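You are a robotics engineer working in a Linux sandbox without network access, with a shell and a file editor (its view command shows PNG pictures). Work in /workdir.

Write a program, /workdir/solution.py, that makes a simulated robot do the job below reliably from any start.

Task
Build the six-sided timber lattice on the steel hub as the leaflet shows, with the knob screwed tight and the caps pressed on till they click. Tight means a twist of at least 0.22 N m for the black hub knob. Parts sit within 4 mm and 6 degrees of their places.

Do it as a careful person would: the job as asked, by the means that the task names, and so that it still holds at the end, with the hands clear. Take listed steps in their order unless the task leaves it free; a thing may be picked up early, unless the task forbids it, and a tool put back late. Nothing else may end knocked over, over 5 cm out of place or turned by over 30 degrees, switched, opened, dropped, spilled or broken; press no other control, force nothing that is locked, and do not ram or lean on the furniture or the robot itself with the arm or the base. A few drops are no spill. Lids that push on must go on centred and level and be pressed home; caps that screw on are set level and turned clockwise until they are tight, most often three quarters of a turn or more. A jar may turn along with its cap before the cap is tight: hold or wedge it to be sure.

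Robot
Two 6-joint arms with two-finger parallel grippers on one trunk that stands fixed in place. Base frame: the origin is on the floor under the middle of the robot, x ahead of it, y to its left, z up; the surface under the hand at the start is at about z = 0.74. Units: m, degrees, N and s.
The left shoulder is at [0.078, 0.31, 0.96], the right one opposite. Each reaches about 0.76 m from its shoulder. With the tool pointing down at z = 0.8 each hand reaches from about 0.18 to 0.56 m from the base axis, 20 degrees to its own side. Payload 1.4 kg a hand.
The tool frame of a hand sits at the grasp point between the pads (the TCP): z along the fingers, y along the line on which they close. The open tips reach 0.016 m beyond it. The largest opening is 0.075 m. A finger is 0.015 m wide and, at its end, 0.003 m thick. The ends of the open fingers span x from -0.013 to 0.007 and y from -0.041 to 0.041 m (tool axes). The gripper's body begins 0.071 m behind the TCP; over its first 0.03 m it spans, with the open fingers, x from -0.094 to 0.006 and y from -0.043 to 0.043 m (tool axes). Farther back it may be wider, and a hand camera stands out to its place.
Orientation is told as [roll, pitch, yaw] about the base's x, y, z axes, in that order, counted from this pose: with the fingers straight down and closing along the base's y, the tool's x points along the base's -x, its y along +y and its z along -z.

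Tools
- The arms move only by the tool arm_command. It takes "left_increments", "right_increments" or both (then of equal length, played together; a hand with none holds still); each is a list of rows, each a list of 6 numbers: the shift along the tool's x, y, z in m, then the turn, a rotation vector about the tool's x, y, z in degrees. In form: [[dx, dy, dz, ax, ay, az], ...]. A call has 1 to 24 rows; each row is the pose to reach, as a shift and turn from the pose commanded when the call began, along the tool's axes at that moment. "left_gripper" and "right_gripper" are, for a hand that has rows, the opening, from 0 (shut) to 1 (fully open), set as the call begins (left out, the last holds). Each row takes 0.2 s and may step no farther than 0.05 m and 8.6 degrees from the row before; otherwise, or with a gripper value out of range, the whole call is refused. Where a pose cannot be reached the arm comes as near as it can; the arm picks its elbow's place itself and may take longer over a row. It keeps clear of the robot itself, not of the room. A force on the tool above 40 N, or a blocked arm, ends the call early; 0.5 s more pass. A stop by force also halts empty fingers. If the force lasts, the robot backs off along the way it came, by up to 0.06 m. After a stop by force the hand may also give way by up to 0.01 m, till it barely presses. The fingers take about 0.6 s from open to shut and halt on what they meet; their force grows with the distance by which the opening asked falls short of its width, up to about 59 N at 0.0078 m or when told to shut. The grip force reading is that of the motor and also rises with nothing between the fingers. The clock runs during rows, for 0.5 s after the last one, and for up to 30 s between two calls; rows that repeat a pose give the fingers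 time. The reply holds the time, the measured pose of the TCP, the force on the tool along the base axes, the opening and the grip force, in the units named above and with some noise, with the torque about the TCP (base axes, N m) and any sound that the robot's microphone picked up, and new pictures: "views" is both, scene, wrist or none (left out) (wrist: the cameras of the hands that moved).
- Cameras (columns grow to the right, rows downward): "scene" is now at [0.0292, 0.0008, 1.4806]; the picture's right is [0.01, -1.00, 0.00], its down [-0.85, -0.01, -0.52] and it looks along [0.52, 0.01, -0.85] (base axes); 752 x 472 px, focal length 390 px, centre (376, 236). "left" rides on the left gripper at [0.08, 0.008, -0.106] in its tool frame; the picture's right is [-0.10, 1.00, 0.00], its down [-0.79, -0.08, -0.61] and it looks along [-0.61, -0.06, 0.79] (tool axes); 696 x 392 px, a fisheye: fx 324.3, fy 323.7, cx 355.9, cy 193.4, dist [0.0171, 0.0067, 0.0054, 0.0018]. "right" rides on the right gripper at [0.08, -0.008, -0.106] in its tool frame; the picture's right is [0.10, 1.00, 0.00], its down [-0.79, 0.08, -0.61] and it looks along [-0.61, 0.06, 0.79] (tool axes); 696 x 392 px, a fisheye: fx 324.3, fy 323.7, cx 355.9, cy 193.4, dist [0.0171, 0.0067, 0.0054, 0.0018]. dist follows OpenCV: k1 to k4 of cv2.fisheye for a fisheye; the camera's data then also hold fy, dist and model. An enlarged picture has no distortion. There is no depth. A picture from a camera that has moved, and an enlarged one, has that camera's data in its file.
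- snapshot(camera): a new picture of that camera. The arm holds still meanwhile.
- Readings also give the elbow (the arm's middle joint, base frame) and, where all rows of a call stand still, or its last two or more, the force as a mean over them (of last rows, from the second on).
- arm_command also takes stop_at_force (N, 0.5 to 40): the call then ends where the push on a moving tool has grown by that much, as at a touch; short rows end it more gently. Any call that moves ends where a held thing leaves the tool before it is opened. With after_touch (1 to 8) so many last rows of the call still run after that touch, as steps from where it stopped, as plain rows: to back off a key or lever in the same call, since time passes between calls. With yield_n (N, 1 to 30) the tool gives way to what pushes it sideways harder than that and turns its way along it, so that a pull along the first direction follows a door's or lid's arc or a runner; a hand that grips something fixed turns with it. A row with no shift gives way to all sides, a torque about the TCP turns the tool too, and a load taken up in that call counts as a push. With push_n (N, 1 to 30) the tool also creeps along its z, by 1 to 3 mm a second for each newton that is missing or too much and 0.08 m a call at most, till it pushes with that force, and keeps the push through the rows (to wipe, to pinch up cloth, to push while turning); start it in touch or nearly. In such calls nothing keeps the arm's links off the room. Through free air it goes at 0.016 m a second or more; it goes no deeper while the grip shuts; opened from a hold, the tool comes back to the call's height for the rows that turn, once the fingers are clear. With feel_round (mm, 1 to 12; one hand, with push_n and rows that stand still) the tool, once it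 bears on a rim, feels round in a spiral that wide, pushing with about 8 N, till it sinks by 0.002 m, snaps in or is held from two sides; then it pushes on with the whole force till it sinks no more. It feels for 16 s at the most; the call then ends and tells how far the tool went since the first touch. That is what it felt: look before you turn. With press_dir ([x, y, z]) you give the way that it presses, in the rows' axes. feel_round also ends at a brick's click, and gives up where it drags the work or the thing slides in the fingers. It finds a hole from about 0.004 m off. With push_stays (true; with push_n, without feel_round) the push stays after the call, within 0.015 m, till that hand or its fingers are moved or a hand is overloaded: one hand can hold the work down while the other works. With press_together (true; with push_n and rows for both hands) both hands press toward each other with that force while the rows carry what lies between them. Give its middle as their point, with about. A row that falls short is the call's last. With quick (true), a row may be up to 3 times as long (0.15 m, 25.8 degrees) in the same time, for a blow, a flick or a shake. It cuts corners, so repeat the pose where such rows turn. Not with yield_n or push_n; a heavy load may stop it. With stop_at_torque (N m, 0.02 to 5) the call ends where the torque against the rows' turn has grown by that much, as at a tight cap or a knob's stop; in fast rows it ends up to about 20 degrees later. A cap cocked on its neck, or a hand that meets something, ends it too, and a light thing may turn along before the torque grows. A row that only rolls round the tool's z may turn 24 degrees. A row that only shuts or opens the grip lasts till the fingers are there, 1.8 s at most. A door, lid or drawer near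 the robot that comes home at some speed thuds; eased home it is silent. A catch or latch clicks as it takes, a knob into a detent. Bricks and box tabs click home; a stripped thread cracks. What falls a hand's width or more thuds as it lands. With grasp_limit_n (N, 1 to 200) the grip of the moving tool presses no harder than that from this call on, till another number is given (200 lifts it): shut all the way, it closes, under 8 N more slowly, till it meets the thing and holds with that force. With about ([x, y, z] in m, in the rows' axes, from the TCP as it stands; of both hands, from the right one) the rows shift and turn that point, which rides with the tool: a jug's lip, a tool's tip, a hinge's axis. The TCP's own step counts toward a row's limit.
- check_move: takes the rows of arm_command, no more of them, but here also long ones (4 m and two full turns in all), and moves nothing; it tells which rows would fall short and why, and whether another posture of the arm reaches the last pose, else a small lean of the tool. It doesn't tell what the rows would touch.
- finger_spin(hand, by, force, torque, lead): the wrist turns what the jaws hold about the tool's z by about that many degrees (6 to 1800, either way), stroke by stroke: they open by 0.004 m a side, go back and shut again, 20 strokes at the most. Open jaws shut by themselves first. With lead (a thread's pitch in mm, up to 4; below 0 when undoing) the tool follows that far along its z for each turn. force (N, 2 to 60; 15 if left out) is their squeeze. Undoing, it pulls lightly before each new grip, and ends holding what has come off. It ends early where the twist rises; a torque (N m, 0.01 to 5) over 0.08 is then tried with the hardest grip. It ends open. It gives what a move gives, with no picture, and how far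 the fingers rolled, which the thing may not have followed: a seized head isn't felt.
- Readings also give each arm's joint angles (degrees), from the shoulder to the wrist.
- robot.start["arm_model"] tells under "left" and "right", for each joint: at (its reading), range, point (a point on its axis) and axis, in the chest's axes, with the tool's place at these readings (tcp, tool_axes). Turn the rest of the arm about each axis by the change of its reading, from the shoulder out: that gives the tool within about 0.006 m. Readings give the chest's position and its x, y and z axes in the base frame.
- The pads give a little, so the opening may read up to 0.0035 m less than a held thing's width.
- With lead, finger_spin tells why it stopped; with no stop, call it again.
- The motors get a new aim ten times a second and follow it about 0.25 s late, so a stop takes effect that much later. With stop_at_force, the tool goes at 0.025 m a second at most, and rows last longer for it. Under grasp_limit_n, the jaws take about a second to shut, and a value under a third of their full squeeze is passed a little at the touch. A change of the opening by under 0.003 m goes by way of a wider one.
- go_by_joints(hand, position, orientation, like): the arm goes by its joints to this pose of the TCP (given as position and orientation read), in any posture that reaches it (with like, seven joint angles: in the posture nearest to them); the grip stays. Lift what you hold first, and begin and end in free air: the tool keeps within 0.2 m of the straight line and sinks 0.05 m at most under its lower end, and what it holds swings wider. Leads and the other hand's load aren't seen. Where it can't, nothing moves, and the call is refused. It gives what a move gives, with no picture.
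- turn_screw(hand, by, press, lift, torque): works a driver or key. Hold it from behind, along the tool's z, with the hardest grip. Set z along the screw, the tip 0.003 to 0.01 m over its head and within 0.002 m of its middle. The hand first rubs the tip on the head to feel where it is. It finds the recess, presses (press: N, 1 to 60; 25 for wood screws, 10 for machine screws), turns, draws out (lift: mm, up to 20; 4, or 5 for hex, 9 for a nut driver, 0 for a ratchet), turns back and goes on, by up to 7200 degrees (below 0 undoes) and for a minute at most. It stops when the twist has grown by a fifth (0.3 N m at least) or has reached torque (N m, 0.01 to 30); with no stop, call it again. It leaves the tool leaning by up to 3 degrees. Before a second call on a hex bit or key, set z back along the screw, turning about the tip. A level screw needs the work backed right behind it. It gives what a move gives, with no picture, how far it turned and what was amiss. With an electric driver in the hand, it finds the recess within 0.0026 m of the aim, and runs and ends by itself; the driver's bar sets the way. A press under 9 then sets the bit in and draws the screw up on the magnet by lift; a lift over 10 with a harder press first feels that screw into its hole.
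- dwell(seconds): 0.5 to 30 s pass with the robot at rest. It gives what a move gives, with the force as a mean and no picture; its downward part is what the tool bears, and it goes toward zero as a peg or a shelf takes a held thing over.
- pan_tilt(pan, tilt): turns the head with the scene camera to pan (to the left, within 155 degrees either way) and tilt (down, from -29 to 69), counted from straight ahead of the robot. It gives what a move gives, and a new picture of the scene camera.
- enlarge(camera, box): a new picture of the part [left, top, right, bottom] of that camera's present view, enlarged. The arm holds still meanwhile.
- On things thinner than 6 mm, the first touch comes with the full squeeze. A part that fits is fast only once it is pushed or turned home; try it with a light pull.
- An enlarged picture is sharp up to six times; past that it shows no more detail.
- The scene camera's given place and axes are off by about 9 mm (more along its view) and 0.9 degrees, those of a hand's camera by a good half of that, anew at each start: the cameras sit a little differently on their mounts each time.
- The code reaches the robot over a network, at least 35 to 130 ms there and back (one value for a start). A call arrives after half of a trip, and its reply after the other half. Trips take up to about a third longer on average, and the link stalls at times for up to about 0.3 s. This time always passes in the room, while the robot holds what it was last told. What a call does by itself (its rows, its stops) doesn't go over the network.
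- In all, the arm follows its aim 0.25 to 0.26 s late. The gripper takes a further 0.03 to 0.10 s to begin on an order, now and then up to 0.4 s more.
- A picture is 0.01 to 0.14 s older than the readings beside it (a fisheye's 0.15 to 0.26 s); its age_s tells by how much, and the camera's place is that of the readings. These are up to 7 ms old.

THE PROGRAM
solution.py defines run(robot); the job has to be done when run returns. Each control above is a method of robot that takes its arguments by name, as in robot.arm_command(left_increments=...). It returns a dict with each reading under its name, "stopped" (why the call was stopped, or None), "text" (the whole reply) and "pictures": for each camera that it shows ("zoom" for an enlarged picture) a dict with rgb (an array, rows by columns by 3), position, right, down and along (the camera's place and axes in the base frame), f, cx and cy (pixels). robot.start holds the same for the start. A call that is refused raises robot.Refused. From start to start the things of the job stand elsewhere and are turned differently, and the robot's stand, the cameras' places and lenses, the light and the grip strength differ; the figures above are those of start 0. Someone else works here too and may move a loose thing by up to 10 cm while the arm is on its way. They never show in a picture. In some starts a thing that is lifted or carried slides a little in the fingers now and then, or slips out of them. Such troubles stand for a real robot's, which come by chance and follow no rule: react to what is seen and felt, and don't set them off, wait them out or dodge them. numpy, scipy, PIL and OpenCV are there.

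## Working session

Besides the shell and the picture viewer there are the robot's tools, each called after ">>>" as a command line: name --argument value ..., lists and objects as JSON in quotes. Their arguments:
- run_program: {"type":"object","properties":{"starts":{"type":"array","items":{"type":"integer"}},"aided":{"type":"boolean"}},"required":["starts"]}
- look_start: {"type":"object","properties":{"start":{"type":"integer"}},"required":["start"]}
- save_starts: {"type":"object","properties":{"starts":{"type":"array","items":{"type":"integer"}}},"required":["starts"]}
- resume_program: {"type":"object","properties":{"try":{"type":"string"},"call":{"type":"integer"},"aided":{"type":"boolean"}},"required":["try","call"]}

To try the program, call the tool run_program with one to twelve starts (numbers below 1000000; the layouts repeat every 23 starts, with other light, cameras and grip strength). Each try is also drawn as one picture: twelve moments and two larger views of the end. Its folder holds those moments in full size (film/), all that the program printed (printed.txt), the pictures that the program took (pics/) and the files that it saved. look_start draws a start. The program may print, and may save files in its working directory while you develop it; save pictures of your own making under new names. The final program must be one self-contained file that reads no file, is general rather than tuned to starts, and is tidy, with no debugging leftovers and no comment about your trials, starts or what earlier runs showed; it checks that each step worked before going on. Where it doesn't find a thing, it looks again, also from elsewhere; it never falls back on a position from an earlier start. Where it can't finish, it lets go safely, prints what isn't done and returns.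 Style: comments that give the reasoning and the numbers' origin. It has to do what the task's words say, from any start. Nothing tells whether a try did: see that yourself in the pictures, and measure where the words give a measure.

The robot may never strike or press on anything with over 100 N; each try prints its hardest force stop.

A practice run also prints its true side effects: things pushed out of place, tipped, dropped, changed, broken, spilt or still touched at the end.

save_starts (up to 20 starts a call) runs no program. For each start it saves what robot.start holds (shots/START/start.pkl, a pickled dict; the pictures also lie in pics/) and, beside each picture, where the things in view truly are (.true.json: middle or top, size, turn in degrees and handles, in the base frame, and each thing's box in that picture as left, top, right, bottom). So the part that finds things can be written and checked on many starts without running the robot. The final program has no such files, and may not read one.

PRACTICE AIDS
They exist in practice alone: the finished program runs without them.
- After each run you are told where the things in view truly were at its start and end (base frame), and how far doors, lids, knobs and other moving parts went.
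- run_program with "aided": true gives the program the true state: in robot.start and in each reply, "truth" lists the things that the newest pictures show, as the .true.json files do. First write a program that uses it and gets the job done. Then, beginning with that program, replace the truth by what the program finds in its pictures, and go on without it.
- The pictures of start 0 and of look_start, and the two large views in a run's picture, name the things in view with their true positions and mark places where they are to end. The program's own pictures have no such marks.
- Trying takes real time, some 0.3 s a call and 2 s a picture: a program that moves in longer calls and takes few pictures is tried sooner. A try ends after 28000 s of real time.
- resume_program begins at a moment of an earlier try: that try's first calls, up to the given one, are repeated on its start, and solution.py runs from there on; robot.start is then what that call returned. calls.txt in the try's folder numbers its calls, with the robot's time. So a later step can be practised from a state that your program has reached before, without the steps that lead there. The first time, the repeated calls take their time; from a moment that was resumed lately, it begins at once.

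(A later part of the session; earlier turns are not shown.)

```bash
cd /workdir; cat src/a80_grasps.py
```

```text
# ----------------------------------------------------------------------------
# Grasps, seats, and the choice of the next move
# ----------------------------------------------------------------------------

PLAY = 6 * MM   # between each open finger and the part


def grasp_pose(x, y, yaw, tilt, floor):
    """The tool's pose on a part: closing level, its fingers leaning forward (away from the
    camera) by tilt, the pads' ends at x, y and their lowest corner at the height floor."""
    rotation = spin(yaw)[:3, :3] @ turn(-tilt * Y) @ FINGERS_DOWN
    height = floor + FINGER_TIP * np.cos(tilt) + 6.5 * MM * abs(np.sin(tilt))
    return pose(rotation, np.r_[(x, y) - 11 * MM * rotation[:2, 2], height])


class Grasps:
    """The ways to hold one kind, apart from those that only differ by one of its turns.
    Costs are counted so that 1 is a little worse and 6 as bad as one more move."""

    TILTS = np.array([0, 12, -12, 24, -22, -30, 36, 46, 54, 60, 66]) * DEG

    def __init__(self, kind, grips):
        """A grip is x, y, yaw, floor, width, cost, and the most tilt at which it can seat the part."""
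        self.kind, rows = kind, []
        for (x, y, yaw, floor, width, cost, steepest), tilt in itertools.product(grips, self.TILTS):
            tool = grasp_pose(x, y, yaw, tilt, floor)
            if kind.shape.gap(self.hand(tool, width)).min() > 0.5 * MM and self.clears_bench(tool, width):
                rows.append((tool, width, cost + (tilt / (30 * DEG)) ** 2, abs(tilt) <= steepest))
        self.tools, self.widths, self.costs, self.seating = map(np.array, zip(*rows))

    @staticmethod
    def hand(tool, width):
        return apply(tool, HAND_POINTS[:, :3] + np.outer(HAND_POINTS[:, 3] * (width + PLAY), Y))

    def clears_bench(self, tool, width):
        return (self.hand(tool, width)[:, 2] > np.where(HAND_POINTS[:, 2] < -20 * MM, 8 * MM, 0.5 * MM)).all()

    def rolled(self, least):
        """The same grasps of a tipped part after a roll about the closing line, by at least so many
        degrees toward upright: set down like that, it falls onto its next side. Costs are extra."""
        table, kind = copy.copy(self), self.kind
        table.tools, table.costs = self.tools.copy(), np.full(len(self.tools), np.inf)
        for (k, tool), roll, way in itertools.product(enumerate(self.tools), (58, 66, 76, 82, 90), (-1, 1)):
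            landing = kind.resting(turn(way * roll * DEG * tool[:3, 1]))
            gain = (lean_of(kind.tipping) - lean_of(landing @ kind.tipping)) / DEG
            if gain > max(roll, least) - 1 and self.clears_bench(landing @ tool, self.widths[k]):
                table.tools[k], table.costs[k] = landing @ tool, (90 - roll) / 5
        return table


def make_grasps():
    # Bars are best held in the middle, where a push on a peg can't swivel them between the pads.
    spoke = [(x * MM, 0, yaw, 8 * MM, 22 * MM, ((x + 15) / 35) ** 2, 40 * DEG if -32 < x < 32 else -1)
             for x in (-62, -45, -30, -15, 0, 15, 30, 62) for yaw in (0, np.pi)]
    # By its pin a spoke can be taken from any side, and with the arm stretched out nearly level.
    spoke += [(SPOKE_PIN, 0, yaw * DEG, floor * MM, 2 * PIN_RADIUS, cost, -1)
              for yaw in range(0, 360, 20) for floor, cost in ((32, 4), (44, 6))]
    lath = [(x * MM, 0, 0, 1.5 * MM, 24 * MM, (x / 35) ** 2, 40 * DEG if abs(x) < 50 else -1) for x in range(-75, 76, 15)]
    hub = [(0, 0, yaw * DEG, PEG_TOP + 2 * MM, 2 * PIN_RADIUS, 0, -1) for yaw in (0, 15, 30, 45)]
    grips = {HUB: hub, SPOKE: spoke, LATH: lath, KNOB: [(-3 * MM, 0, 0, 8 * MM, 41 * MM, 0, 0)],
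             CAP: [(0, 0, 0, 2.5 * MM, 19 * MM, 0, 40 * DEG)], CAP_ON_TOP: [(0, 0, 0, 3 * MM, 19 * MM, 0, -1)],
             CAP_ON_SIDE: [(2 * MM, 0, yaw * DEG, 3 * MM, 19 * MM, 0, -1) for yaw in (0, 180)]
             + [(0, 0, yaw * DEG, 4 * MM, CAP_HEIGHT, 1, -1) for yaw in (90, 270)]}
    for kind in SPOKES_ON_SIDE:
        pin, body = apply(kind.tipping, [(SPOKE_PIN, 0, 48 * MM), (0, 0, SPOKE_HEIGHT / 2)])[:, :2]
        grips[kind] = ([(*pin, yaw * DEG, 4 * MM, 2 * PIN_RADIUS, 0, -1) for yaw in (90, 270)]
                       + [(x * MM, body[1], yaw, 6 * MM, SPOKE_HEIGHT, 0, -1) for x in (-25, 0, 25) for yaw in (0, np.pi)])
    return {kind: Grasps(kind, listed) for kind, listed in grips.items()}


def make_rakes():
    """Where shut fingers can reach over a bar that lies across their way, and pull it nearer."""
    def behind(sides, floor):
        return [(x * MM, side * y * MM, side * yaw * DEG, floor, 0, (y - 20) / 4 + ((yaw - 90) / 40) ** 2, -1)
                for side in sides for x in (-60, -30, 0, 30, 60) for y in (20, 26, 32) for yaw in range(30, 151, 20)]

    return {LATH: Grasps(LATH, behind([1], 2 * MM)), SPOKE: Grasps(SPOKE, behind([1, -1], 15 * MM))}


GRASPS, RAKES = make_grasps(), make_rakes()
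# A cap falls back upright from a lean of 50 degrees and a spoke from 35; a cap has a chamfer on
# which it may stay at 66 degrees from upside down.
ROLLED = {kind: GRASPS[kind].rolled(least)
          for kind, least in ((CAP_ON_SIDE, 58), (CAP_ON_TOP, 76), *((kind, 76) for kind in SPOKES_ON_SIDE))}


def shoved(part, starts, lengths):
    """Where a part slides to when a lath's end is drawn from these places along their y by these
    lengths. Pushed off its middle, a thing turns as if its friction lay at its mean radius."""
    shape, places = part.kind.shape, np.linalg.inv(starts) @ part.pose
    radius, rows = norm(shape.points[:, :2]).mean(), np.arange(len(starts))
    face = box_points(np.linspace(-LATH_SIDE, LATH_SIDE, 5), [0], (4 * MM, 12 * MM))
    for share in np.linspace(0, 1, 70):
        points = (face + share * lengths[:, None, None] * Y - places[:, None, :3, 3]) @ places[:, :3, :3]
        deepest = points[rows, shape.gap(points.reshape(-1, 3)).reshape(len(rows), -1).argmin(1)]
        gaps = shape.gap(deepest)
        x, y = unit(np.transpose([gaps - shape.gap(deepest + 0.1 * MM * axis) for axis in (X, Y)])).T
        lever = (deepest[:, 0] * y - deepest[:, 1] * x) / radius
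        ahead = np.maximum(-gaps, 0) / (1 + lever ** 2)
        places = places @ flat(ahead * x, ahead * y, ahead * lever / radius)
    return starts @ places


class Seat:
    """A part's place on the hub, and the leaflet's step that fills it."""

    def __init__(self, step, kind, number, local, travel):
        self.step, self.kind, self.number, self.local = step, kind, number, local
        self.travel = travel   # how far the part slides down its pins
        # One that misses them stays up by that much, and pictures tell heights to some 2 mm.
        self.tolerance = np.clip(travel / 4, 2.5 * MM, 5 * MM)
        self.part = None


def make_seats():
    seats = [Seat(3, KNOB, 0, shift(z=SPOKE_HEIGHT), STUD_TOP - SPOKE_HEIGHT)]
    for number in range(6):
        ray, layer = spin(number * 60 * DEG), number % 2
        height = SPOKE_HEIGHT + layer * LATH_HEIGHT
        chord = ray @ spin(30 * DEG) @ flat(PIN_CIRCLE * np.cos(30 * DEG), 0, 90 * DEG, height)
        seats += [Seat(2, SPOKE, number, ray @ shift(SPOKE_CIRCLE), PEG_TOP - 8.1 * MM),
                  Seat(4 + layer, LATH, number, chord, PIN_TOP - height),
                  Seat(6, CAP, number, ray @ shift(PIN_CIRCLE, 0, CAP_SEAT), PIN_TOP - CAP_SEAT)]
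    return sorted(seats, key=lambda seat: seat.step)


class Move:
    """One thing done with one part: the action is the name of the Fitter's method for it."""

    def __init__(self, action, cost, arm, part, table, grasp, taken, put=None, seat=None, place=None):
        self.action, self.cost, self.arm, self.part = action, cost, arm, part
        self.seat, self.place = seat, place
        self.push = None   # of a sweep: the part to push, the lath's first place, its shift, the outcome
        self.setbacks = 0
        self.choice, self.width = (grasp, taken), table.widths[grasp]
        self.grasp = part.kind.turns[taken] @ table.tools[grasp]               # the tool's pose on the part
        self.turn = np.eye(4) if put is None else put @ inverse(self.grasp)    # the part's pose on its seat or place


def cheapest(moves):
    return min(filter(None, moves), key=lambda move: move.cost, default=None)


class Planner:
    """Chooses the next move from what is known now."""

    EXTRA_MOVE = 6
    CLEARING = LATTICE_RADIUS + 30 * MM   # the lattice, and room for a finger beside it

    def __init__(self, arms, bench, parts, seats, site=None):
        self.arms, self.bench, self.seats, self.site = arms, bench, seats, site
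        self.hub = parts[0]
        self.loose = [part for part in parts[1:] if part.known and part.seat is None]
        self.room = Room(bench, arms, [part for part in parts if part.known])
        self.takes = {}

    @staticmethod
    def postures(arm, tools):
        """The cost of the arm's posture; it must also be able to lift the tool by 3 cm."""
        shape, tools = tools.shape[:-2], tools.reshape(-1, 4, 4)
        joints, room = arm.reach(tools)
        fit = np.flatnonzero(room > 2 * DEG)
        costs = np.full(len(tools), np.inf)
        least = np.minimum(room[fit], arm.reach(shift(z=0.03) @ tools[fit])[1])
        costs[fit] = (3 * ramp(room[fit], 35 * DEG, 0) ** 2 + (joints[fit, 5] / (2 * np.pi / 3)) ** 2
                      + np.where(least < 0, np.inf, 6 * ramp(least, 10 * DEG, 0)))
        return costs.reshape(shape)

    def rate(self, arm, table, places, grasps, ignore=None):
        """For each place and grasp the least cost, and the turn of the part that has it. With
        ignore left out, only the arm's reach counts, not what is in the hand's way."""
        tools = places[:, None, None] @ table.kind.turns @ table.tools[grasps, None]
        costs = self.postures(arm, tools)
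        fit = np.nonzero(np.isfinite(costs))
        if ignore is not None and len(fit[0]):
            widths = table.widths[grasps][fit[1]]
            gaps = np.min([self.room.hand_gaps(arm, shift(z=lift) @ tools[fit], widths + play, ignore)
                           for play, lift in ((0, 0), (2 * PLAY, 0), (2 * PLAY, 0.02))], 0)
            costs[fit] += np.where(gaps > 0, 4 * ramp(gaps, 10 * MM, 0) ** 2, np.inf)
        return costs.min(2), costs.argmin(2)

    def caught(self, part, places):
        """Whether something over these places would keep the part from being lifted."""
        gaps = np.array([self.room.load_gaps(part.kind, shift(z=z) @ places, [part]) for z in np.arange(6) * 8 * MM])
        return gaps.min(0) < np.minimum(gaps[0], 0) - 2 * MM

    def taking(self, arm, part):
        """The grasps with which this arm can take the part where it lies: indices, costs, turns."""
        if (arm, part) not in self.takes:
            table = GRASPS[part.kind]
            costs, turns = self.rate(arm, table, part.pose[None], np.arange(len(table.tools)), [part])
            tools = part.kind.turns[turns[0]] @ table.tools
            for snagged in [grasp for other, grasp in part.snags if other is arm]:
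                unlike = norm(tools[:, :3, 3] - snagged[:3, 3]) + 0.05 * norm(tools[:, :3, :3] - snagged[:3, :3]).max(1)
                costs += 3 * ramp(unlike, 0.04, 0)
            grasps = np.flatnonzero(np.isfinite(costs[0]) & ~self.caught(part, part.pose[None]))
            self.takes[arm, part] = grasps, (costs[0] + table.costs)[grasps], turns[0, grasps]
        return self.takes[arm, part]

    def seating(self, seats):
        """For each arm, seat and grasp, the cost and the turn at which the seat can be filled."""
        table, places = GRASPS[seats[0].kind], self.site @ np.array([seat.local for seat in seats])
        size = len(self.arms), len(seats), len(table.tools)
        costs, turns = np.full(size, np.inf), np.zeros(size, int)
        # What lies loose in the lattice's place will be gone by then.
        ignore = [part for part in self.loose if self.in_the_way(part)] + [self.hub] * (not self.hub_in_place())
        for k, arm in enumerate(self.arms):
            rated = self.rate(arm, table, places, np.flatnonzero(table.seating), ignore)
            costs[k][:, table.seating], turns[k][:, table.seating] = rated
        # A hard seat has to be filled all the same, so the best way to fill it costs 2 at most.
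        return costs - np.clip((costs + table.costs).min((0, 2)) - 2, 0, 50)[:, None], turns

    def hub_in_place(self):
        return norm(self.hub.pose[:2, 3] - self.site[:2, 3]) < 1e-6

    def in_the_way(self, part, radius=CLEARING):
        return norm(apply(part.pose, part.kind.shape.points)[:, :2] - self.site[:2, 3]).min() < radius

    def nearest_site(self):
        """All pins must be over the bench when their caps are pressed on, and clear of the robot's plate."""
        return max(self.bench.corners()[:, 0].min() + PIN_CIRCLE, 0.37)

    def cramped(self, sites):
        """The cost of these sites' nearness to the bench's edge and to the leaflet."""
        depth, between_ends = self.bench.behind_leaflet(sites[:, :2, 3])
        return 100 * (ramp(self.nearest_site() - sites[:, 0, 3], 0.001, 0.02) + ramp(np.maximum(-depth, -between_ends), 0.21, 0.15) ** 2)

    def choose_site(self):
        """Where to build: the arms should reach all seats, and few things should have to give way."""
        xs = self.nearest_site() + np.arange(0, 0.07, 0.015)
        sites = np.concatenate([[self.hub.pose], flat(*grid(xs, np.arange(-0.12, 0.121, 0.02), np.arange(0, 60, 10) * DEG), TABLE)])
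        costs = self.EXTRA_MOVE * (np.arange(len(sites)) > 0) + self.cramped(sites)
        for part in self.loose:
            if part.kind is not SPOKE:
                distances = norm(apply(part.pose, part.kind.shape.points)[:, :2] - sites[:, None, :2, 3]).min(1)
                costs += self.EXTRA_MOVE * ramp(distances, self.CLEARING + 0.01, self.CLEARING - 0.005)
        for seat in self.seats:
            table = GRASPS[seat.kind]
            grasps = np.flatnonzero(table.seating & (table.costs < 2))
            side = np.sign(np.median([part.pose[1, 3] for part in self.loose if part.kind is seat.kind] or [0]))
            costs += np.min([(self.rate(arm, table, sites @ seat.local, grasps)[0] + table.costs[grasps]).min(1)
                             + self.EXTRA_MOVE * (arm.side == -side) for arm in self.arms], 0).clip(0, 50)
        # The fewer of the ways round the knob a hand can reach, the more strokes it needs.
        knob = sites[:, None] @ shift(z=SPOKE_HEIGHT) @ spin(np.arange(24) * 15 * DEG) @ GRASPS[KNOB].tools[0]
        strokes = [(arm.reach(knob.reshape(-1, 4, 4))[1] > 8 * DEG).reshape(len(sites), -1).sum(1) for arm in self.arms]
        return sites[np.argmin(costs + self.EXTRA_MOVE * ramp(np.max(strokes, 0), 12, 4))]

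    def to_seat(self, seats):
        """The best direct move onto one of the seats that are due, of a plan that fills them all."""
        parts = [part for part in self.loose if part.kind is seats[0].kind]
        moves = {}
        for arm, seat_costs, seat_turns in zip(self.arms, *self.seating(seats)):
< truncated lines 254-268 >
....seat.local)[None], set(self.room.things) - set(self.loose) | {move.part}) > 5 * MM]
        return min(due, key=lambda move: move.cost - 10 * self.in_the_way(move.part), default=None)

    def to_place(self, part, places, bonus=0.0, rolled=None):
        """The best move of a part to one of these places on the bench, each with its own extra cost."""
        table, extra, moves = GRASPS[part.kind], bonus + np.zeros(len(places)), []
        puts = rolled or table
        for arm in self.arms:
            grasps, costs, turns = self.taking(arm, part)
            costs = costs + (rolled.costs[grasps] if rolled else 0)
            keep = np.argsort(costs)[:min(24, np.isfinite(costs).sum())]
            if not len(keep) or not len(places):
                continue
            grasps, costs, turns = grasps[keep], costs[keep], turns[keep]
            hopeful = np.argsort(extra + (costs + self.rate(arm, puts, places, grasps)[0]).min(1))[:12]
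            put_costs, put_turns = self.rate(arm, puts, places[hopeful], grasps, [part])
            total = extra[hopeful, None] + costs + put_costs
            row, column = np.unravel_index(total.argmin(), total.shape)
            if np.isfinite(total[row, column]):
                put = part.kind.turns[put_turns[row, column]] @ puts.tools[grasps[column]]
                moves.append(Move("carry", total[row, column], arm, part, table, grasps[column], turns[column], put,
                                  place=places[hopeful[row]]))
        return cheapest(moves)

    def prospects(self, kind, places, wishes, ignore=None):
        """For each place and wish, the least cost of taking a part from there for that wish.
        The wishes are given as what they cost with each arm (first axis) and grasp (last axis)."""
        result = np.full((len(places), wishes.shape[1]), 3.0 * self.EXTRA_MOVE)
        for arm, costs in zip(self.arms, wishes):
            grasps = np.flatnonzero(costs.min(0) < self.EXTRA_MOVE)
            if len(grasps) and len(places):
                taking = self.rate(arm, GRASPS[kind], places, grasps, ignore)[0]
                result = np.minimum(result, (taking[:, None] + costs[:, grasps]).min(2))
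        return result

    def on_bench(self, kind, places):
        """Whether these places are well on the bench, and in the head's view."""
        points = apply(places, kind.shape.points)[..., :2]
        return (self.bench.inside(points).min(1) > 15 * MM) & self.bench.in_view(places[:, :2, 3], self.bench.eye())

    def aside(self, part, must=None, shun=None):
        """A move to a free place outside the lattice's, from where the part can go straight to most
        seats of its kind, and surely fulfil the wish must. Around shun, a tool's pose, there has to
        be room for the hand. A tipped part is rolled toward upright, or else put where it can be."""
        kind, random = part.kind, np.random.default_rng(len(self.loose) + len(part.snags))
        places = flat(*random.uniform((0.22, -0.65, 0), (0.65, 0.65, 2 * np.pi), (2500, 3)).T, TABLE)
        outside = norm(apply(places, kind.shape.points)[..., :2] - self.site[:2, 3]).min(1) > self.CLEARING + 8 * MM
        places = places[outside & self.on_bench(kind, places)]
        gaps = self.room.load_gaps(kind, places, [part])
        places, gaps = places[gaps > 12 * MM][:400], gaps[gaps > 12 * MM][:400]
        seats = [seat for seat in self.seats if seat.kind is kind.upright and seat.part is None]
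        costs = self.prospects(kind.upright, places, self.seating(seats)[0] + GRASPS[kind.upright].costs).mean(1)
        costs += 4 * ramp(gaps, Room.FAR, 12 * MM) + 3 * norm(places[:, :2, 3] - part.pose[:2, 3])
        if shun is not None:
            costs += 20 * ramp(norm(places[:, :2, 3] - shun[:2, 3]), 0.3, 0.2)
        if kind in ROLLED:
            move = self.to_place(part, places, costs, ROLLED[kind])
            if move:
                return move
            must = np.tile(ROLLED[kind].costs, (2, 1))
        if must is not None and np.isfinite(must.min()):
            # What is in the hand's way takes long to work out, so that is done for the likeliest places only.
            wish = must[:, None] - must.min()
            prospects = self.prospects(kind, places, wish)[:, 0] + 2
            likely = np.argsort(costs + 3 * prospects)[:40]
            prospects[likely] = self.prospects(kind, places[likely], wish, [part])[:, 0]
            costs += 3 * prospects
        return self.to_place(part, places, costs)

    def put_away(self, move):
        """A move to the bench for the part that is in the hand for that move."""
        for arm in self.arms:
            grasps, turns = np.array([move.choice] * (arm is move.arm), int).reshape(-1, 2).T
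            self.takes[arm, move.part] = grasps, np.zeros(len(grasps)), turns
        return self.aside(move.part)

    def make_way(self, part):
        """A move of what keeps the hand from taking or raking this part."""
        tables = [tables[part.kind] for tables in (GRASPS, RAKES) if part.kind in tables]
        for table, arm in itertools.product(tables, self.arms):
            costs, turns = self.rate(arm, table, part.pose[None], np.arange(len(table.tools)), self.loose)
            best = np.argmin(costs[0] + table.costs)
            tool = part.pose @ part.kind.turns[turns[0, best]] @ table.tools[best]
            for other in self.loose if np.isfinite(costs[0, best]) else ():
                gap = Room(self.bench, self.arms, [other]).hand_gaps(arm, tool[None], table.widths[best] + 2 * PLAY)[0]
                move = other is not part and gap < 3 * MM and self.aside(other, shun=tool)
                if move:
                    return move
        return None

    def rake(self, part):
        """A pull that brings a bar nearer; the move's place is where the bar should come to."""
        moves = []
        for arm in self.arms if part.kind in RAKES else ():
            table = RAKES[part.kind]
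            grasps = np.arange(len(table.tools))
            costs, turns = self.rate(arm, table, part.pose[None], grasps, [])
            for way, length in itertools.product((0, 0.5, -0.5), (0.07, 0.04)):
                place = shift(*apply(spin(way), length * unit((arm.linkage.base - part.pose[:3, 3]) * (1, 1, 0)))) @ part.pose
                total = costs[0] + table.costs + abs(way) - 50 * length
                total += 8 * ramp(self.room.load_gaps(part.kind, place[None], [part])[0], 10 * MM, -5 * MM)
                # The fingers must be behind the bar, as seen along the pull.
                sides = (part.kind.turns[turns[0]] @ table.tools)[:, 1, 3] * (inverse(part.pose) @ place)[1, 3]
                total[sides >= 0] = np.inf
                if np.isfinite(total.min()):
                    best = total.argmin()
                    moves.append(Move("rake", total[best], arm, part, table, best, turns[0, best], place=place))
        return cheapest(moves)

    def beyond(self, part):
        """Whether no hand could take the part but at full stretch, even with the other loose ones gone."""
        table = GRASPS[part.kind]
        return all(norm(part.pose[:2, 3] - arm.linkage.base[:2]) > 0.5 for arm in self.arms) and all(
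            self.rate(arm, table, part.pose[None], np.arange(len(table.tools)), self.loose)[0].min() > 7 for arm in self.arms)

    def leeway(self, kind, places):
        """The most room, in degrees, that an arm's joints have at any grasp of a part in these places."""
        tools = (places[:, None, None] @ kind.turns[:, None] @ GRASPS[kind].tools).reshape(-1, 4, 4)
        return np.max([arm.reach(tools)[1].reshape(len(places), -1).max(1) for arm in self.arms], 0) / DEG

    def shoves(self, part):
        """Ways to draw a part nearer with a hanging lath: its first places, its shifts, the outcomes and their costs."""
        points, starts, blades = apply(part.pose, part.kind.shape.points), [], []
        for arm, angle, lean in itertools.product(self.arms, np.arange(-45, 46, 15) * DEG, np.arange(10, 41, 10) * DEG):
            dx, dy = arm.linkage.base[:2] - part.pose[:2, 3]
            frame = flat(0, 0, np.arctan2(dy, dx) + angle - 90 * DEG, TABLE)   # its y is the way of the pull
            x, y, z = apply(inverse(frame), points).T
            # The lath's end stands on the bench, and its top leans over the part.
            hanging = pose(turn(-lean * X) @ np.c_[UP, X, Y]) @ shift(LATH_END, 0, -LATH_HEIGHT)
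            for offset in np.unique(np.linspace(0.5, -0.5, 7) * max(np.ptp(x) - 0.04, 0)) + (x.min() + x.max()) / 2:
                starts.append(frame @ shift(offset, (y - z * np.tan(lean))[abs(x - offset) < LATH_SIDE + 0.01].min() - 0.012))
                blades.append(starts[-1] @ hanging)
        starts, blades = np.array(starts), np.array(blades)
        # With the lath, no hand reaches farther than 0.87 m from the arm's foot.
        near = np.min([norm(starts[:, :2, 3] - arm.linkage.base[:2]) for arm in self.arms], 0) < 0.87
        free = np.repeat(np.flatnonzero(near & (self.room.load_gaps(LATH, blades) > 5 * MM)), 3)
        if not len(free):
            return [[]] * 4
        starts, blades, lengths = starts[free], blades[free], np.resize((0.08, 0.13, 0.18), len(free))
        ways, ends = lengths[:, None] * starts[:, :3, 1], shoved(part, starts, lengths)
        gains = np.minimum(self.leeway(part.kind, ends), 40) - self.leeway(part.kind, part.pose[None])
        # Other loose parts may be pushed along, but not the laths, one of which goes back to its place.
        soft = [other for other in self.loose if other.kind is not LATH] + [part]
        hard, easy = (np.min([self.room.load_gaps(part.kind, shift(*(-back * ways.T)) @ ends, ignore) for back in (0, 0.25)], 0)
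                      for ignore in (soft, [part]))
        good = (gains > 4) & (hard > 15 * MM) & self.on_bench(part.kind, ends)
        return blades[good], ways[good], ends[good], (4 * ramp(easy, 0.02, 0) - gains / 4 + 10 * lengths)[good]

    def sweep(self, part):
        """A pull with a lath, held by its end, for a part that is out of reach; or a move of a lath to where it can be taken so."""
        helpers, table = [other for other in self.loose if other.kind is LATH and other is not part], GRASPS[LATH]
        blades, ways, ends, costs = self.shoves(part)
        must, pushes = np.full((2, len(table.tools)), np.inf), {}
        for (k, arm), grasp in itertools.product(enumerate(self.arms), np.flatnonzero(table.tools[:, 0, 3] > 0.055)):
            if len(blades):
                rated, turns = self.rate(arm, table, blades, [grasp], [])
                totals = costs + rated[:, 0]
                for row in np.argsort(totals)[:min(12, np.isfinite(totals).sum())]:
                    blade = blades[row] @ LATH.turns[turns[row, 0]]
                    tools = shift(*np.outer(ways[row], np.linspace(0, 1, 9))) @ blade @ table.tools[grasp]
                    if arm.reach(tools)[1].min() > 2 * DEG and self.room.hand_gaps(arm, tools, table.widths[grasp], [part]).min() > 3 * MM:
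                        must[k, grasp], pushes[arm, grasp] = totals[row], (part, blade, ways[row], ends[row])
                        break
        moves = []
        for (k, arm), helper in itertools.product(enumerate(self.arms), helpers if pushes else ()):
            for grasp, cost, taken in zip(*self.taking(arm, helper)):
                if cost - table.costs[grasp] + must[k, grasp] < must.min() + 2 * self.EXTRA_MOVE:
                    moves.append(Move("sweep", cost + must[k, grasp], arm, helper, table, grasp, taken, place=helper.pose))
                    moves[-1].push = pushes[arm, grasp]
        return cheapest(moves) or cheapest(self.aside(helper, must) for helper in (helpers if pushes else ()))

    def uncover(self, part):
        """A drag of the whole lattice, by its tight knob, off a part that has fallen under it."""
        knob = next(seat.part for seat in self.seats if seat.kind is KNOB)
        if not knob or not self.in_the_way(part):
            return None
        angles, lengths = grid(np.arange(24) * 15 * DEG, (0.02, 0.035, 0.05, 0.07))
        ways, table = np.c_[np.cos(angles), np.sin(angles), 0 * angles] * lengths[:, None], GRASPS[part.kind]
        # Against the lattice, it is as if the part went the other way.
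        passing = [shift(*(-share * ways.T)) @ part.pose for share in np.linspace(0, 1, 6)]
        gaps = np.array([self.room.load_gaps(part.kind, places, self.loose) for places in passing])
        costs = np.min([self.rate(arm, table, passing[-1], np.arange(len(table.tools)), self.loose)[0] + table.costs
                        for arm in self.arms], 0).min(1).clip(0, 50)
        costs += 50 * self.caught(part, passing[-1]) + 10 * (gaps.min(0) < np.minimum(gaps[0], 0) - MM) + 40 * lengths
        best = np.argmin(costs + self.cramped(shift(*ways.T) @ self.site) / 5)
        return cheapest(Move("drag", cost, arm, knob, GRASPS[KNOB], grasp, taken, place=shift(*ways[best]) @ knob.pose)
                        for arm in self.arms for grasp, cost, taken in zip(*self.taking(arm, knob)))

    def next_move(self):
        """The move that is due, or None if the hand can't take any of the parts that are."""
        seats = [seat for seat in self.seats if seat.part is None]
        seats = [seat for seat in seats if seat.kind is seats[0].kind]
        fallen = sorted((part for part in self.loose if part.perched or part.kind in ROLLED), key=lambda part: -part.pose[2, 3])
        if self.hub_in_place():
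            blocking = [part for part in self.loose if self.in_the_way(part) and part.kind is not seats[0].kind]
        else:
            blocking = [part for part in self.loose if self.in_the_way(part) and
                        (part.kind is not SPOKE or self.in_the_way(part, HUB_RADIUS + 15 * MM))]
        for part in fallen + blocking:
            move = self.aside(part) or self.rake(part) or self.make_way(part) or self.uncover(part)
            if move:
                return move
        if not self.hub_in_place():
            return self.to_place(self.hub, self.site[None]) or self.make_way(self.hub)
        # What is out of reach is fetched early, while there are laths to do it with.
        for part in filter(self.beyond, self.loose):
            move = self.rake(part) or self.sweep(part)
            if move:
                return move
        move = self.to_seat(seats)
        if move:
            return move
        parts = [part for part in self.loose if part.kind is seats[0].kind]
        parts = [part for part in parts if self.in_the_way(part)] or parts
        must = self.seating([seat for seat in seats if seat.step == seats[0].step])[0].min(1) + GRASPS[seats[0].kind].costs
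        for way_out in (lambda part: self.aside(part, must), self.rake, self.make_way, self.uncover, self.sweep):
            move = cheapest(map(way_out, parts))
            if move:
                return move
        return None
```

```bash
cd /workdir; sed -n 250,272p src/a80_grasps.py; cat src/b20_job.py
```

```text
        """The best direct move onto one of the seats that are due, of a plan that fills them all."""
        parts = [part for part in self.loose if part.kind is seats[0].kind]
        moves = {}
        for arm, seat_costs, seat_turns in zip(self.arms, *self.seating(seats)):
            for row, part in enumerate(parts):
                grasps, costs, turns = self.taking(arm, part)
                for column, seat in enumerate(seats if len(grasps) else ()):
                    total = costs + seat_costs[column, grasps]
                    best, known = total.argmin(), moves.get((row, column))
                    if total[best] < (known.cost if known else 2 * self.EXTRA_MOVE):
                        put = part.kind.turns[seat_turns[column, grasps[best]]] @ GRASPS[part.kind].tools[grasps[best]]
                        moves[row, column] = Move("mount", total[best], arm, part, GRASPS[part.kind], grasps[best], turns[best],
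                                                  put, seat=seat)
        table = np.outer(np.ones(len(parts)), [self.EXTRA_MOVE * (4 if seat.step == seats[0].step else 2) for seat in seats])
        for pair, move in moves.items():
            table[pair] = move.cost
        planned = [moves[pair] for pair in zip(*linear_sum_assignment(table)) if pair in moves]
        due = [move for move in planned if move.seat.step == seats[0].step and self.room.load_gaps(
            move.part.kind, (self.site @ move.seat.local)[None], set(self.room.things) - set(self.loose) | {move.part}) > 5 * MM]
        return min(due, key=lambda move: move.cost - 10 * self.in_the_way(move.part), default=None)

    def to_place(self, part, places, bonus=0.0, rolled=None):
        """The best move of a part to one of these places on the bench, each with its own extra cost."""

# ----------------------------------------------------------------------------
# Handling a part
# ----------------------------------------------------------------------------

# How far above its place a part comes to rest by itself.
PROUD = {SPOKE: 0.0, LATH: 0.0, KNOB: 7.5 * MM, CAP: 2 * MM}
PITCH = 1.25 * MM   # of the stud, an M8
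TIGHT = 0.3         # N m: the task's 0.22, and a third more for the error of the reading
IDLE_TWIST = 0.05   # N m that the wrist reads while it turns freely
HOLD_DOWN = 30      # N; under it the hub takes over 0.4 N m before it slips on the bench


class Fitter(Workshop):
    """Takes parts, sets them down, and mounts them."""

    def other(self, arm):
        return self.arms[1 - self.arms.index(arm)]

    def approach(self, move):
        """Look at the part from above, once more from just over its grasp, and go down round it."""
        arm, part = move.arm, move.part
        self.park(self.other(arm))
        opening = move.width + 2 * PLAY if move.width else 0
        view = self.viewpoint(arm, part.pose @ move.grasp, 0.07, [part])
        for first in (True, False):
            good = self.see(arm, arm.travel(view, self.room(), opening, wait=3, views="wrist"))
            if part not in good and (first or self.sight.lacks(part)):
                if part is not self.hub and not (part.seat and self.tight):
                    self.lose(part)
                    self.pick_out(self.sight)
                raise Setback(f"a {part.kind.name} isn't where it was")
            view = shift(z=0.03) @ part.pose @ move.grasp
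        tool = part.pose @ move.grasp
        if not self.possible(arm, tool, opening, [part]):
            raise Setback(f"there is no room beside a {part.kind.name}")
        arm.go(view, tool)
        if arm.settle(tool, 1.5 * MM, 2) > 4 * MM:
            raise Setback(f"the fingers don't get down beside a {part.kind.name}")

    def possible(self, arm, tool, opening, ignore):
        """Whether the arm reaches this pose, and the hand has room there to within what the pictures tell."""
        return arm.reach(tool[None])[1][0] > -2 * DEG and self.room().hand_gaps(arm, tool[None], opening, ignore)[0] > -2 * MM

    def clasp(self, move):
        """Shut the fingers on the part."""
        arm, part = move.arm, move.part
        arm.grip(0)
        if not -6 * MM < arm.opening - move.width < 4 * MM:
            if part not in self.lattice():
                self.lose(part)
            raise Setback(f"the fingers have missed a {part.kind.name}")
        part.hand_over(arm)
        arm.held = part

    def take(self, move):
        arm, part = move.arm, move.part
        self.approach(move)
        # From the lattice, a part has to come clear of the pins.
        lift = 0.03 + 0.012 * (part.pose[2, 3] > TABLE + 0.02)
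        self.clasp(move)
        # The pads centre the part and square it; along them, it stays where it was.
        local = inverse(move.grasp)
        axes = np.kron(np.eye(2), abs(local[:3, :3].T))
        part.loosen(axes @ spread(np.array([0.5, 2, 0.5]), np.array([2, 1, 2])))
        part.assume(local, axes @ spread(np.array([5, 0.5, 5]), np.array([1, 5, 2])))
        arm.load = part.kind.mass
        arm.go(shift(z=lift) @ arm.pose, wait=0)

    def tool_for(self, arm, place):
        return place @ inverse(arm.held.local)

    def let_go(self, arm, parent):
        arm.load = 0.0
        arm.relax()
        part, arm.held = arm.held, None
        part.hand_over(parent)
        arm.grip(arm.opening + 2 * PLAY + 2 * MM)
        return part

    def put(self, move):
        """Set the held part down on the bench."""
        arm, part, place = move.arm, move.part, move.place @ move.turn
        self.see(arm, arm.travel(arm.raised(place @ move.grasp, 0.04), self.room(), wait=3, views="wrist"))
        # If it has swung in the fingers, it lands as nearly level as the hand can bring it.
        for share in np.linspace(0, 1, 5):
            tool = between(self.tool_for(arm, place), place @ move.grasp, share)
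            tool = shift(z=TABLE - apply(tool @ part.local, np.vstack(part.kind.shape.corners))[:, 2].min()) @ tool
            if self.possible(arm, tool, arm.opening + 2 * PLAY, [part]):
                break
        arm.go(shift(z=0.015) @ tool, shift(z=-1.5 * MM) @ tool, step=8 * MM, free=False)
        self.let_go(arm, None)
        part.lay_flat(sliding(3, 3))
        arm.go(shift(z=0.03) @ arm.pose, wait=0)
        if part.kind in ROLLED:   # only a look tells which way it has fallen
            self.lose(part)

    def carry(self, move):
        self.take(move)
        self.put(move)

    def push(self, arm, way):
        """Push along the bench, and come clear of what was pushed."""
        arm.go(shift(*way) @ arm.pose, step=8 * MM, free=False)
        back = shift(*(-0.01 * unit(way))) @ arm.pose
        arm.go(back, arm.raised(back, 0.04), wait=0)

    def rake(self, move):
        way = (move.place[:3, 3] - move.part.pose[:3, 3]) * (1, 1, 0)
        self.approach(move)
        self.lose(move.part)
        self.push(move.arm, way)

    def sweep(self, move):
        """Take a lath, push a far part nearer with it, and put it back."""
        arm, (part, blade, way, outcome) = move.arm, move.push
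        before = part.pose[:2, 3]
        self.take(move)
        self.see(arm, arm.travel(arm.raised(blade @ move.grasp, 0.06), self.room(), wait=3, views="wrist"))
        tool = self.tool_for(arm, shift(*(part.pose[:2, 3] - before)) @ blade)
        if not self.possible(arm, tool, arm.opening, [move.part]):
            raise Setback(f"the lath doesn't get behind the {part.kind.name}")
        arm.travel(arm.raised(tool, 0.03), self.room(), wait=0)
        arm.go(tool)
        arm.settle(tool, 2 * MM, 2)
        part.put(outcome, None, sliding(10, 10))
        self.push(arm, way)
        self.put(move)
        self.lose(part)

    def drag(self, move):
        """Slide the whole lattice along the bench by its knob. There is no turn in it that could loosen the knob."""
        arm, way = move.arm, (move.place[:3, 3] - move.part.pose[:3, 3]) * (1, 1, 0)
        self.approach(move)
        arm.grip(0)
        before = arm.pose
        arm.go(shift(*way) @ before, step=5 * MM, free=False)
        arm.relax()
        self.hub.put(shift(*(arm.pose - before)[:2, 3]) @ self.hub.pose, None, sliding(3, 4))
        arm.grip(move.width + 2 * PLAY)
        self.see(arm, arm.go(arm.raised(arm.pose, 0.07), wait=3, views="wrist"))

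    def bearers(self, seat):
        """The parts whose pins a seat is on."""
        if seat.kind in (SPOKE, KNOB):
            return [self.hub]
        spokes = [other.part for other in self.seats if other.kind is SPOKE]
        return [spokes[(seat.number + k) % 6] for k in range(1 + (seat.kind is LATH))]

    def seat_pose(self, move):
        """Where the part has to go. Laths and caps follow the pins as these truly stand."""
        seat = move.seat
        place = self.hub.pose @ seat.local
        if seat.kind in (LATH, CAP):
            pins = np.array([apply(spoke.pose, (SPOKE_PIN, 0, PIN_TOP)) for spoke in self.bearers(seat)])
            x, y, _ = pins[-1] - pins[0]
            place = flat(*pins.mean(0)[:2], np.arctan2(y, x) if seat.kind is LATH else heading(place), place[2, 3])
        if seat.kind is SPOKE:   # as the knob comes tight, its flange swings the spokes by 1 to 2 degrees
            place = place @ shift(SPOKE_HOLE) @ spin(-0.9 * DEG) @ shift(-SPOKE_HOLE)
        return place @ move.turn

    def holes(self, move):
        """Where the part's holes are, counted from where they belong."""
        holes = HOLES[move.part.kind]
        return apply(inverse(self.seat_pose(move)) @ move.part.pose, holes) - holes

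    def sits(self, move, slack=0.0):
        """Whether the part is on its pins, as far down as it goes by itself."""
        off = self.holes(move)
        return norm(off[:, :2]).max() < 3.5 * MM and off[:, 2].max() < PROUD[move.part.kind] + move.seat.tolerance + slack

    def line_up(self, move):
        """Bring the held part to 3 mm above where it starts onto its pins; tell the tool's pose on the seat."""
        arm, part, seat = move.arm, move.part, move.seat
        above = shift(z=seat.travel + 3 * MM)
        view = self.viewpoint(arm, self.tool_for(arm, self.seat_pose(move)), 0.07, self.bearers(seat))
        good = self.see(arm, arm.travel(view, self.room(), wait=3, views="wrist"))
        if part not in good:
            raise Setback(f"the {part.kind.name} isn't seen in the fingers")
        if not any(other in good for other in self.lattice()):
            raise Setback("the lattice isn't where it was")
        tool = self.tool_for(arm, self.seat_pose(move))
        if not self.possible(arm, tool, arm.opening, [part]):
            raise Setback(f"the {part.kind.name} can't be mounted as it lies in the fingers")
        arm.travel(shift(z=0.015) @ above @ tool, self.room(), wait=0)
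        self.see(arm, arm.go(above @ tool, wait=3, views="wrist"))
        tool = self.tool_for(arm, self.seat_pose(move))
        arm.settle(above @ tool, 0.8 * MM)
        if norm(self.holes(move)[:, :2]).max() > 2.5 * MM:
            raise Setback(f"the {part.kind.name} can't be brought over its place")
        return tool

    def clicked(self, move):
        return move.part.kind is CAP and "snap" in self.heard

    def slide_on(self, move):
        """Lower the held part down its pins as far as it goes, and press a cap on till it clicks."""
        arm, kind, rest = move.arm, move.part.kind, PROUD[move.part.kind]
        for _ in range(3):
            tool = shift(z=rest) @ self.line_up(move)
            arm.go(tool, step=4 * MM, wait=0, free=False)
            for force, stir in ((4, 0), (5, 6 * MM), (10, 6 * MM)):
                arm.press(tool, force, stir)
                if self.holes(move)[:, 2].max() < rest + 2 * MM:
                    break
            # The part may have given way in the fingers instead; only a picture tells.
            self.see(arm, arm.relax(views="wrist"))
            down = self.sits(move)
            # A cap takes 4 to 10 N; from 25 N it slides in the fingers.
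            for force in (7, 11, 15, 19) if down and kind is CAP else ():
                if not self.clicked(move):
                    arm.press(self.tool_for(arm, self.seat_pose(move)), force)
            if self.clicked(move) or down and kind is not CAP:
                return
            arm.go(shift(z=move.seat.travel + 0.01) @ tool, wait=0)
        raise Setback(f"a {kind.name} doesn't go onto its pin")

    def release(self, move):
        """Let the part go on its seat, and look whether it sits there."""
        arm, seat, tool = move.arm, move.seat, move.arm.pose
        part = self.let_go(arm, self.hub)
        self.hub.loosen(sliding(1, 1), level=True)
        for spoke in self.lattice() if seat.kind is not SPOKE else ():
            if spoke.kind is SPOKE:
                spoke.loosen(sliding(0, 0.5), about=SPOKE_HOLE * X)
        place = inverse(self.hub.pose) @ self.seat_pose(move)
        if seat.kind is KNOB:
            place = flat(0, 0, heading(part.local), part.local[2, 3])
        part.put(place, self.hub, spread(np.array([1.5, 1.5, 4]), 2))
        seat.part, part.seat = part, seat
        arm.go(shift(z=0.03) @ arm.pose, wait=0)
        for height in (0.07, 0.11):
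            good = self.see(arm, arm.travel(self.viewpoint(arm, tool, height, [part]), self.room(), wait=3, views="wrist"))
            # A cap that has clicked is home, whatever the picture makes of its height.
            if part in good and (self.clicked(move) or self.sits(move, 1 * MM)):
                if seat.kind is not KNOB:
                    part.assume(place, spread(np.array([10, 10, 0.3]), np.array([0.3, 0.3, 10])))
                return
        if part in good or seat.kind is KNOB or self.sight.lacks(part):
            self.lose(part)
            part.known = part in good
            raise Setback(f"a {part.kind.name} doesn't sit on its pin")

    def mount(self, move):
        self.take(move)
        self.heard = ""
        self.slide_on(move)
        if move.part.kind is KNOB:   # a first stroke makes the thread take
            move.part.seat = move.seat
            self.turn_knob(move)
        self.release(move)

    def stroke(self, move, yaw, height):
        """How far the hand can turn the knob clockwise from that place on the stud."""
        angles = np.arange(41) * 5 * DEG
        tools = self.hub.pose @ flat(0, 0, yaw - angles, height) @ move.grasp
        free = (move.arm.reach(tools)[1] > 8 * DEG) & (self.room().hand_gaps(move.arm, tools, 60 * MM, [move.part]) > 0)
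        return angles[max(np.argmin(np.r_[free, False]) - 1, 0)]

    def turn_knob(self, move):
        """One stroke, leaning on the knob so that the hub can't turn along; tell the twist at its end."""
        arm, place = move.arm, inverse(self.hub.pose) @ move.part.pose
        yaw, height = heading(place), place[2, 3]
        stroke = self.stroke(move, yaw, height)

        def tool(angle):
            return self.hub.pose @ flat(0, 0, yaw - angle, height) @ move.grasp

        def turn_through(angles, push):
            arm.play(arm.leading([arm.reading_for(tool(angle)) for angle in angles], push))

        # Pictures tell the height to 1 mm; well above the spokes, the knob spins freely.
        if height - PITCH * stroke / (2 * np.pi) > SPOKE_HEIGHT + 1.3 * MM:
            arm.press(tool(0), HOLD_DOWN / 3)
            turn_through(np.linspace(0, stroke, 2 + int(stroke / (7 * DEG)))[1:], HOLD_DOWN / 3)
            return 0.0
        arm.press(tool(0), HOLD_DOWN)
        angle, twists = 0.0, [0.0] * 3

        def twist_now():   # a reading is off by 0.03 N m, so two count together, or one with a margin
            return max(np.mean(twists[-2:]), twists[-1] - 0.08)

        # Once the flange bears, the twist grows by 0.012 N m a degree or more; if it doesn't get
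        # there in 30 degrees, the hub is turning along.
        while angle < stroke and twist_now() < TIGHT and np.sum(np.array(twists) > 0.15) < 15:
            step = (2 if max(twists[-2:]) > 0.1 or len(twists) < 5 else 8) * DEG
            turn_through([angle + step / 2, angle + step], HOLD_DOWN)
            angle += step
            twists.append(arm.torque[2] - IDLE_TWIST)
        return twist_now()

    def regrip_knob(self, move):
        """Let the knob go, turn back, and take it where the longest stroke begins."""
        arm = move.arm
        knob = self.let_go(arm, self.hub)
        height = knob.local[2, 3]
        yaw = max(heading(knob.local) + np.arange(6) * 60 * DEG, key=lambda yaw: self.stroke(move, yaw, height))
        start = self.hub.pose @ flat(0, 0, yaw, height)
        # Of the two ways round, only the one that the wrist's joint goes is open.
        about = arm.reach((start @ move.grasp)[None])[0][0, 5] - arm.joints[5]
        back = about + wrap(yaw - heading(knob.local) - about)
        angles = np.linspace(back, 0, 2 + int(abs(back) / (7.5 * DEG)))
        knob.put(flat(0, 0, yaw, height), self.hub, spread(np.array([0.3, 0.3, 1.5]), np.array([1, 1, 3])))
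        self.hub.loosen(sliding(0.5, 1), level=True)
        self.see(arm, arm.follow([arm.reading_for(start @ spin(-angle) @ move.grasp) for angle in angles], wait=3, views="wrist"))
        arm.settle(self.hub.pose @ flat(0, 0, heading(knob.local), knob.local[2, 3]) @ move.grasp, 1.5 * MM, 2)
        self.clasp(move)

    def knob_move(self, knob):
        """The hand and the grasp that give the longest strokes."""
        moves = [Move("screw", 0, arm, knob, GRASPS[KNOB], 0, turned, seat=knob.seat) for arm in self.arms for turned in range(6)]
        return max(moves, key=lambda move: self.stroke(move, heading(knob.local), knob.local[2, 3]))

    def screw(self, move):
        """Turn the knob till it is tight. The thread is six turns long, and a stroke up to half a turn."""
        self.approach(move)
        self.clasp(move)
        for _ in range(40):
            if self.turn_knob(move) >= TIGHT:
                self.tight = True
                self.let_go(move.arm, self.hub)
                self.hub.loosen(sliding(1, 2), level=True)
                for part in self.lattice()[1:-1]:
                    part.loosen(sliding(0, 1), about=SPOKE_HOLE * X)
                self.see(move.arm, move.arm.go(move.arm.raised(move.arm.pose, 0.07), wait=3, views="wrist"))
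                return
            self.regrip_knob(move)
        raise Setback("the knob doesn't get tight")
```

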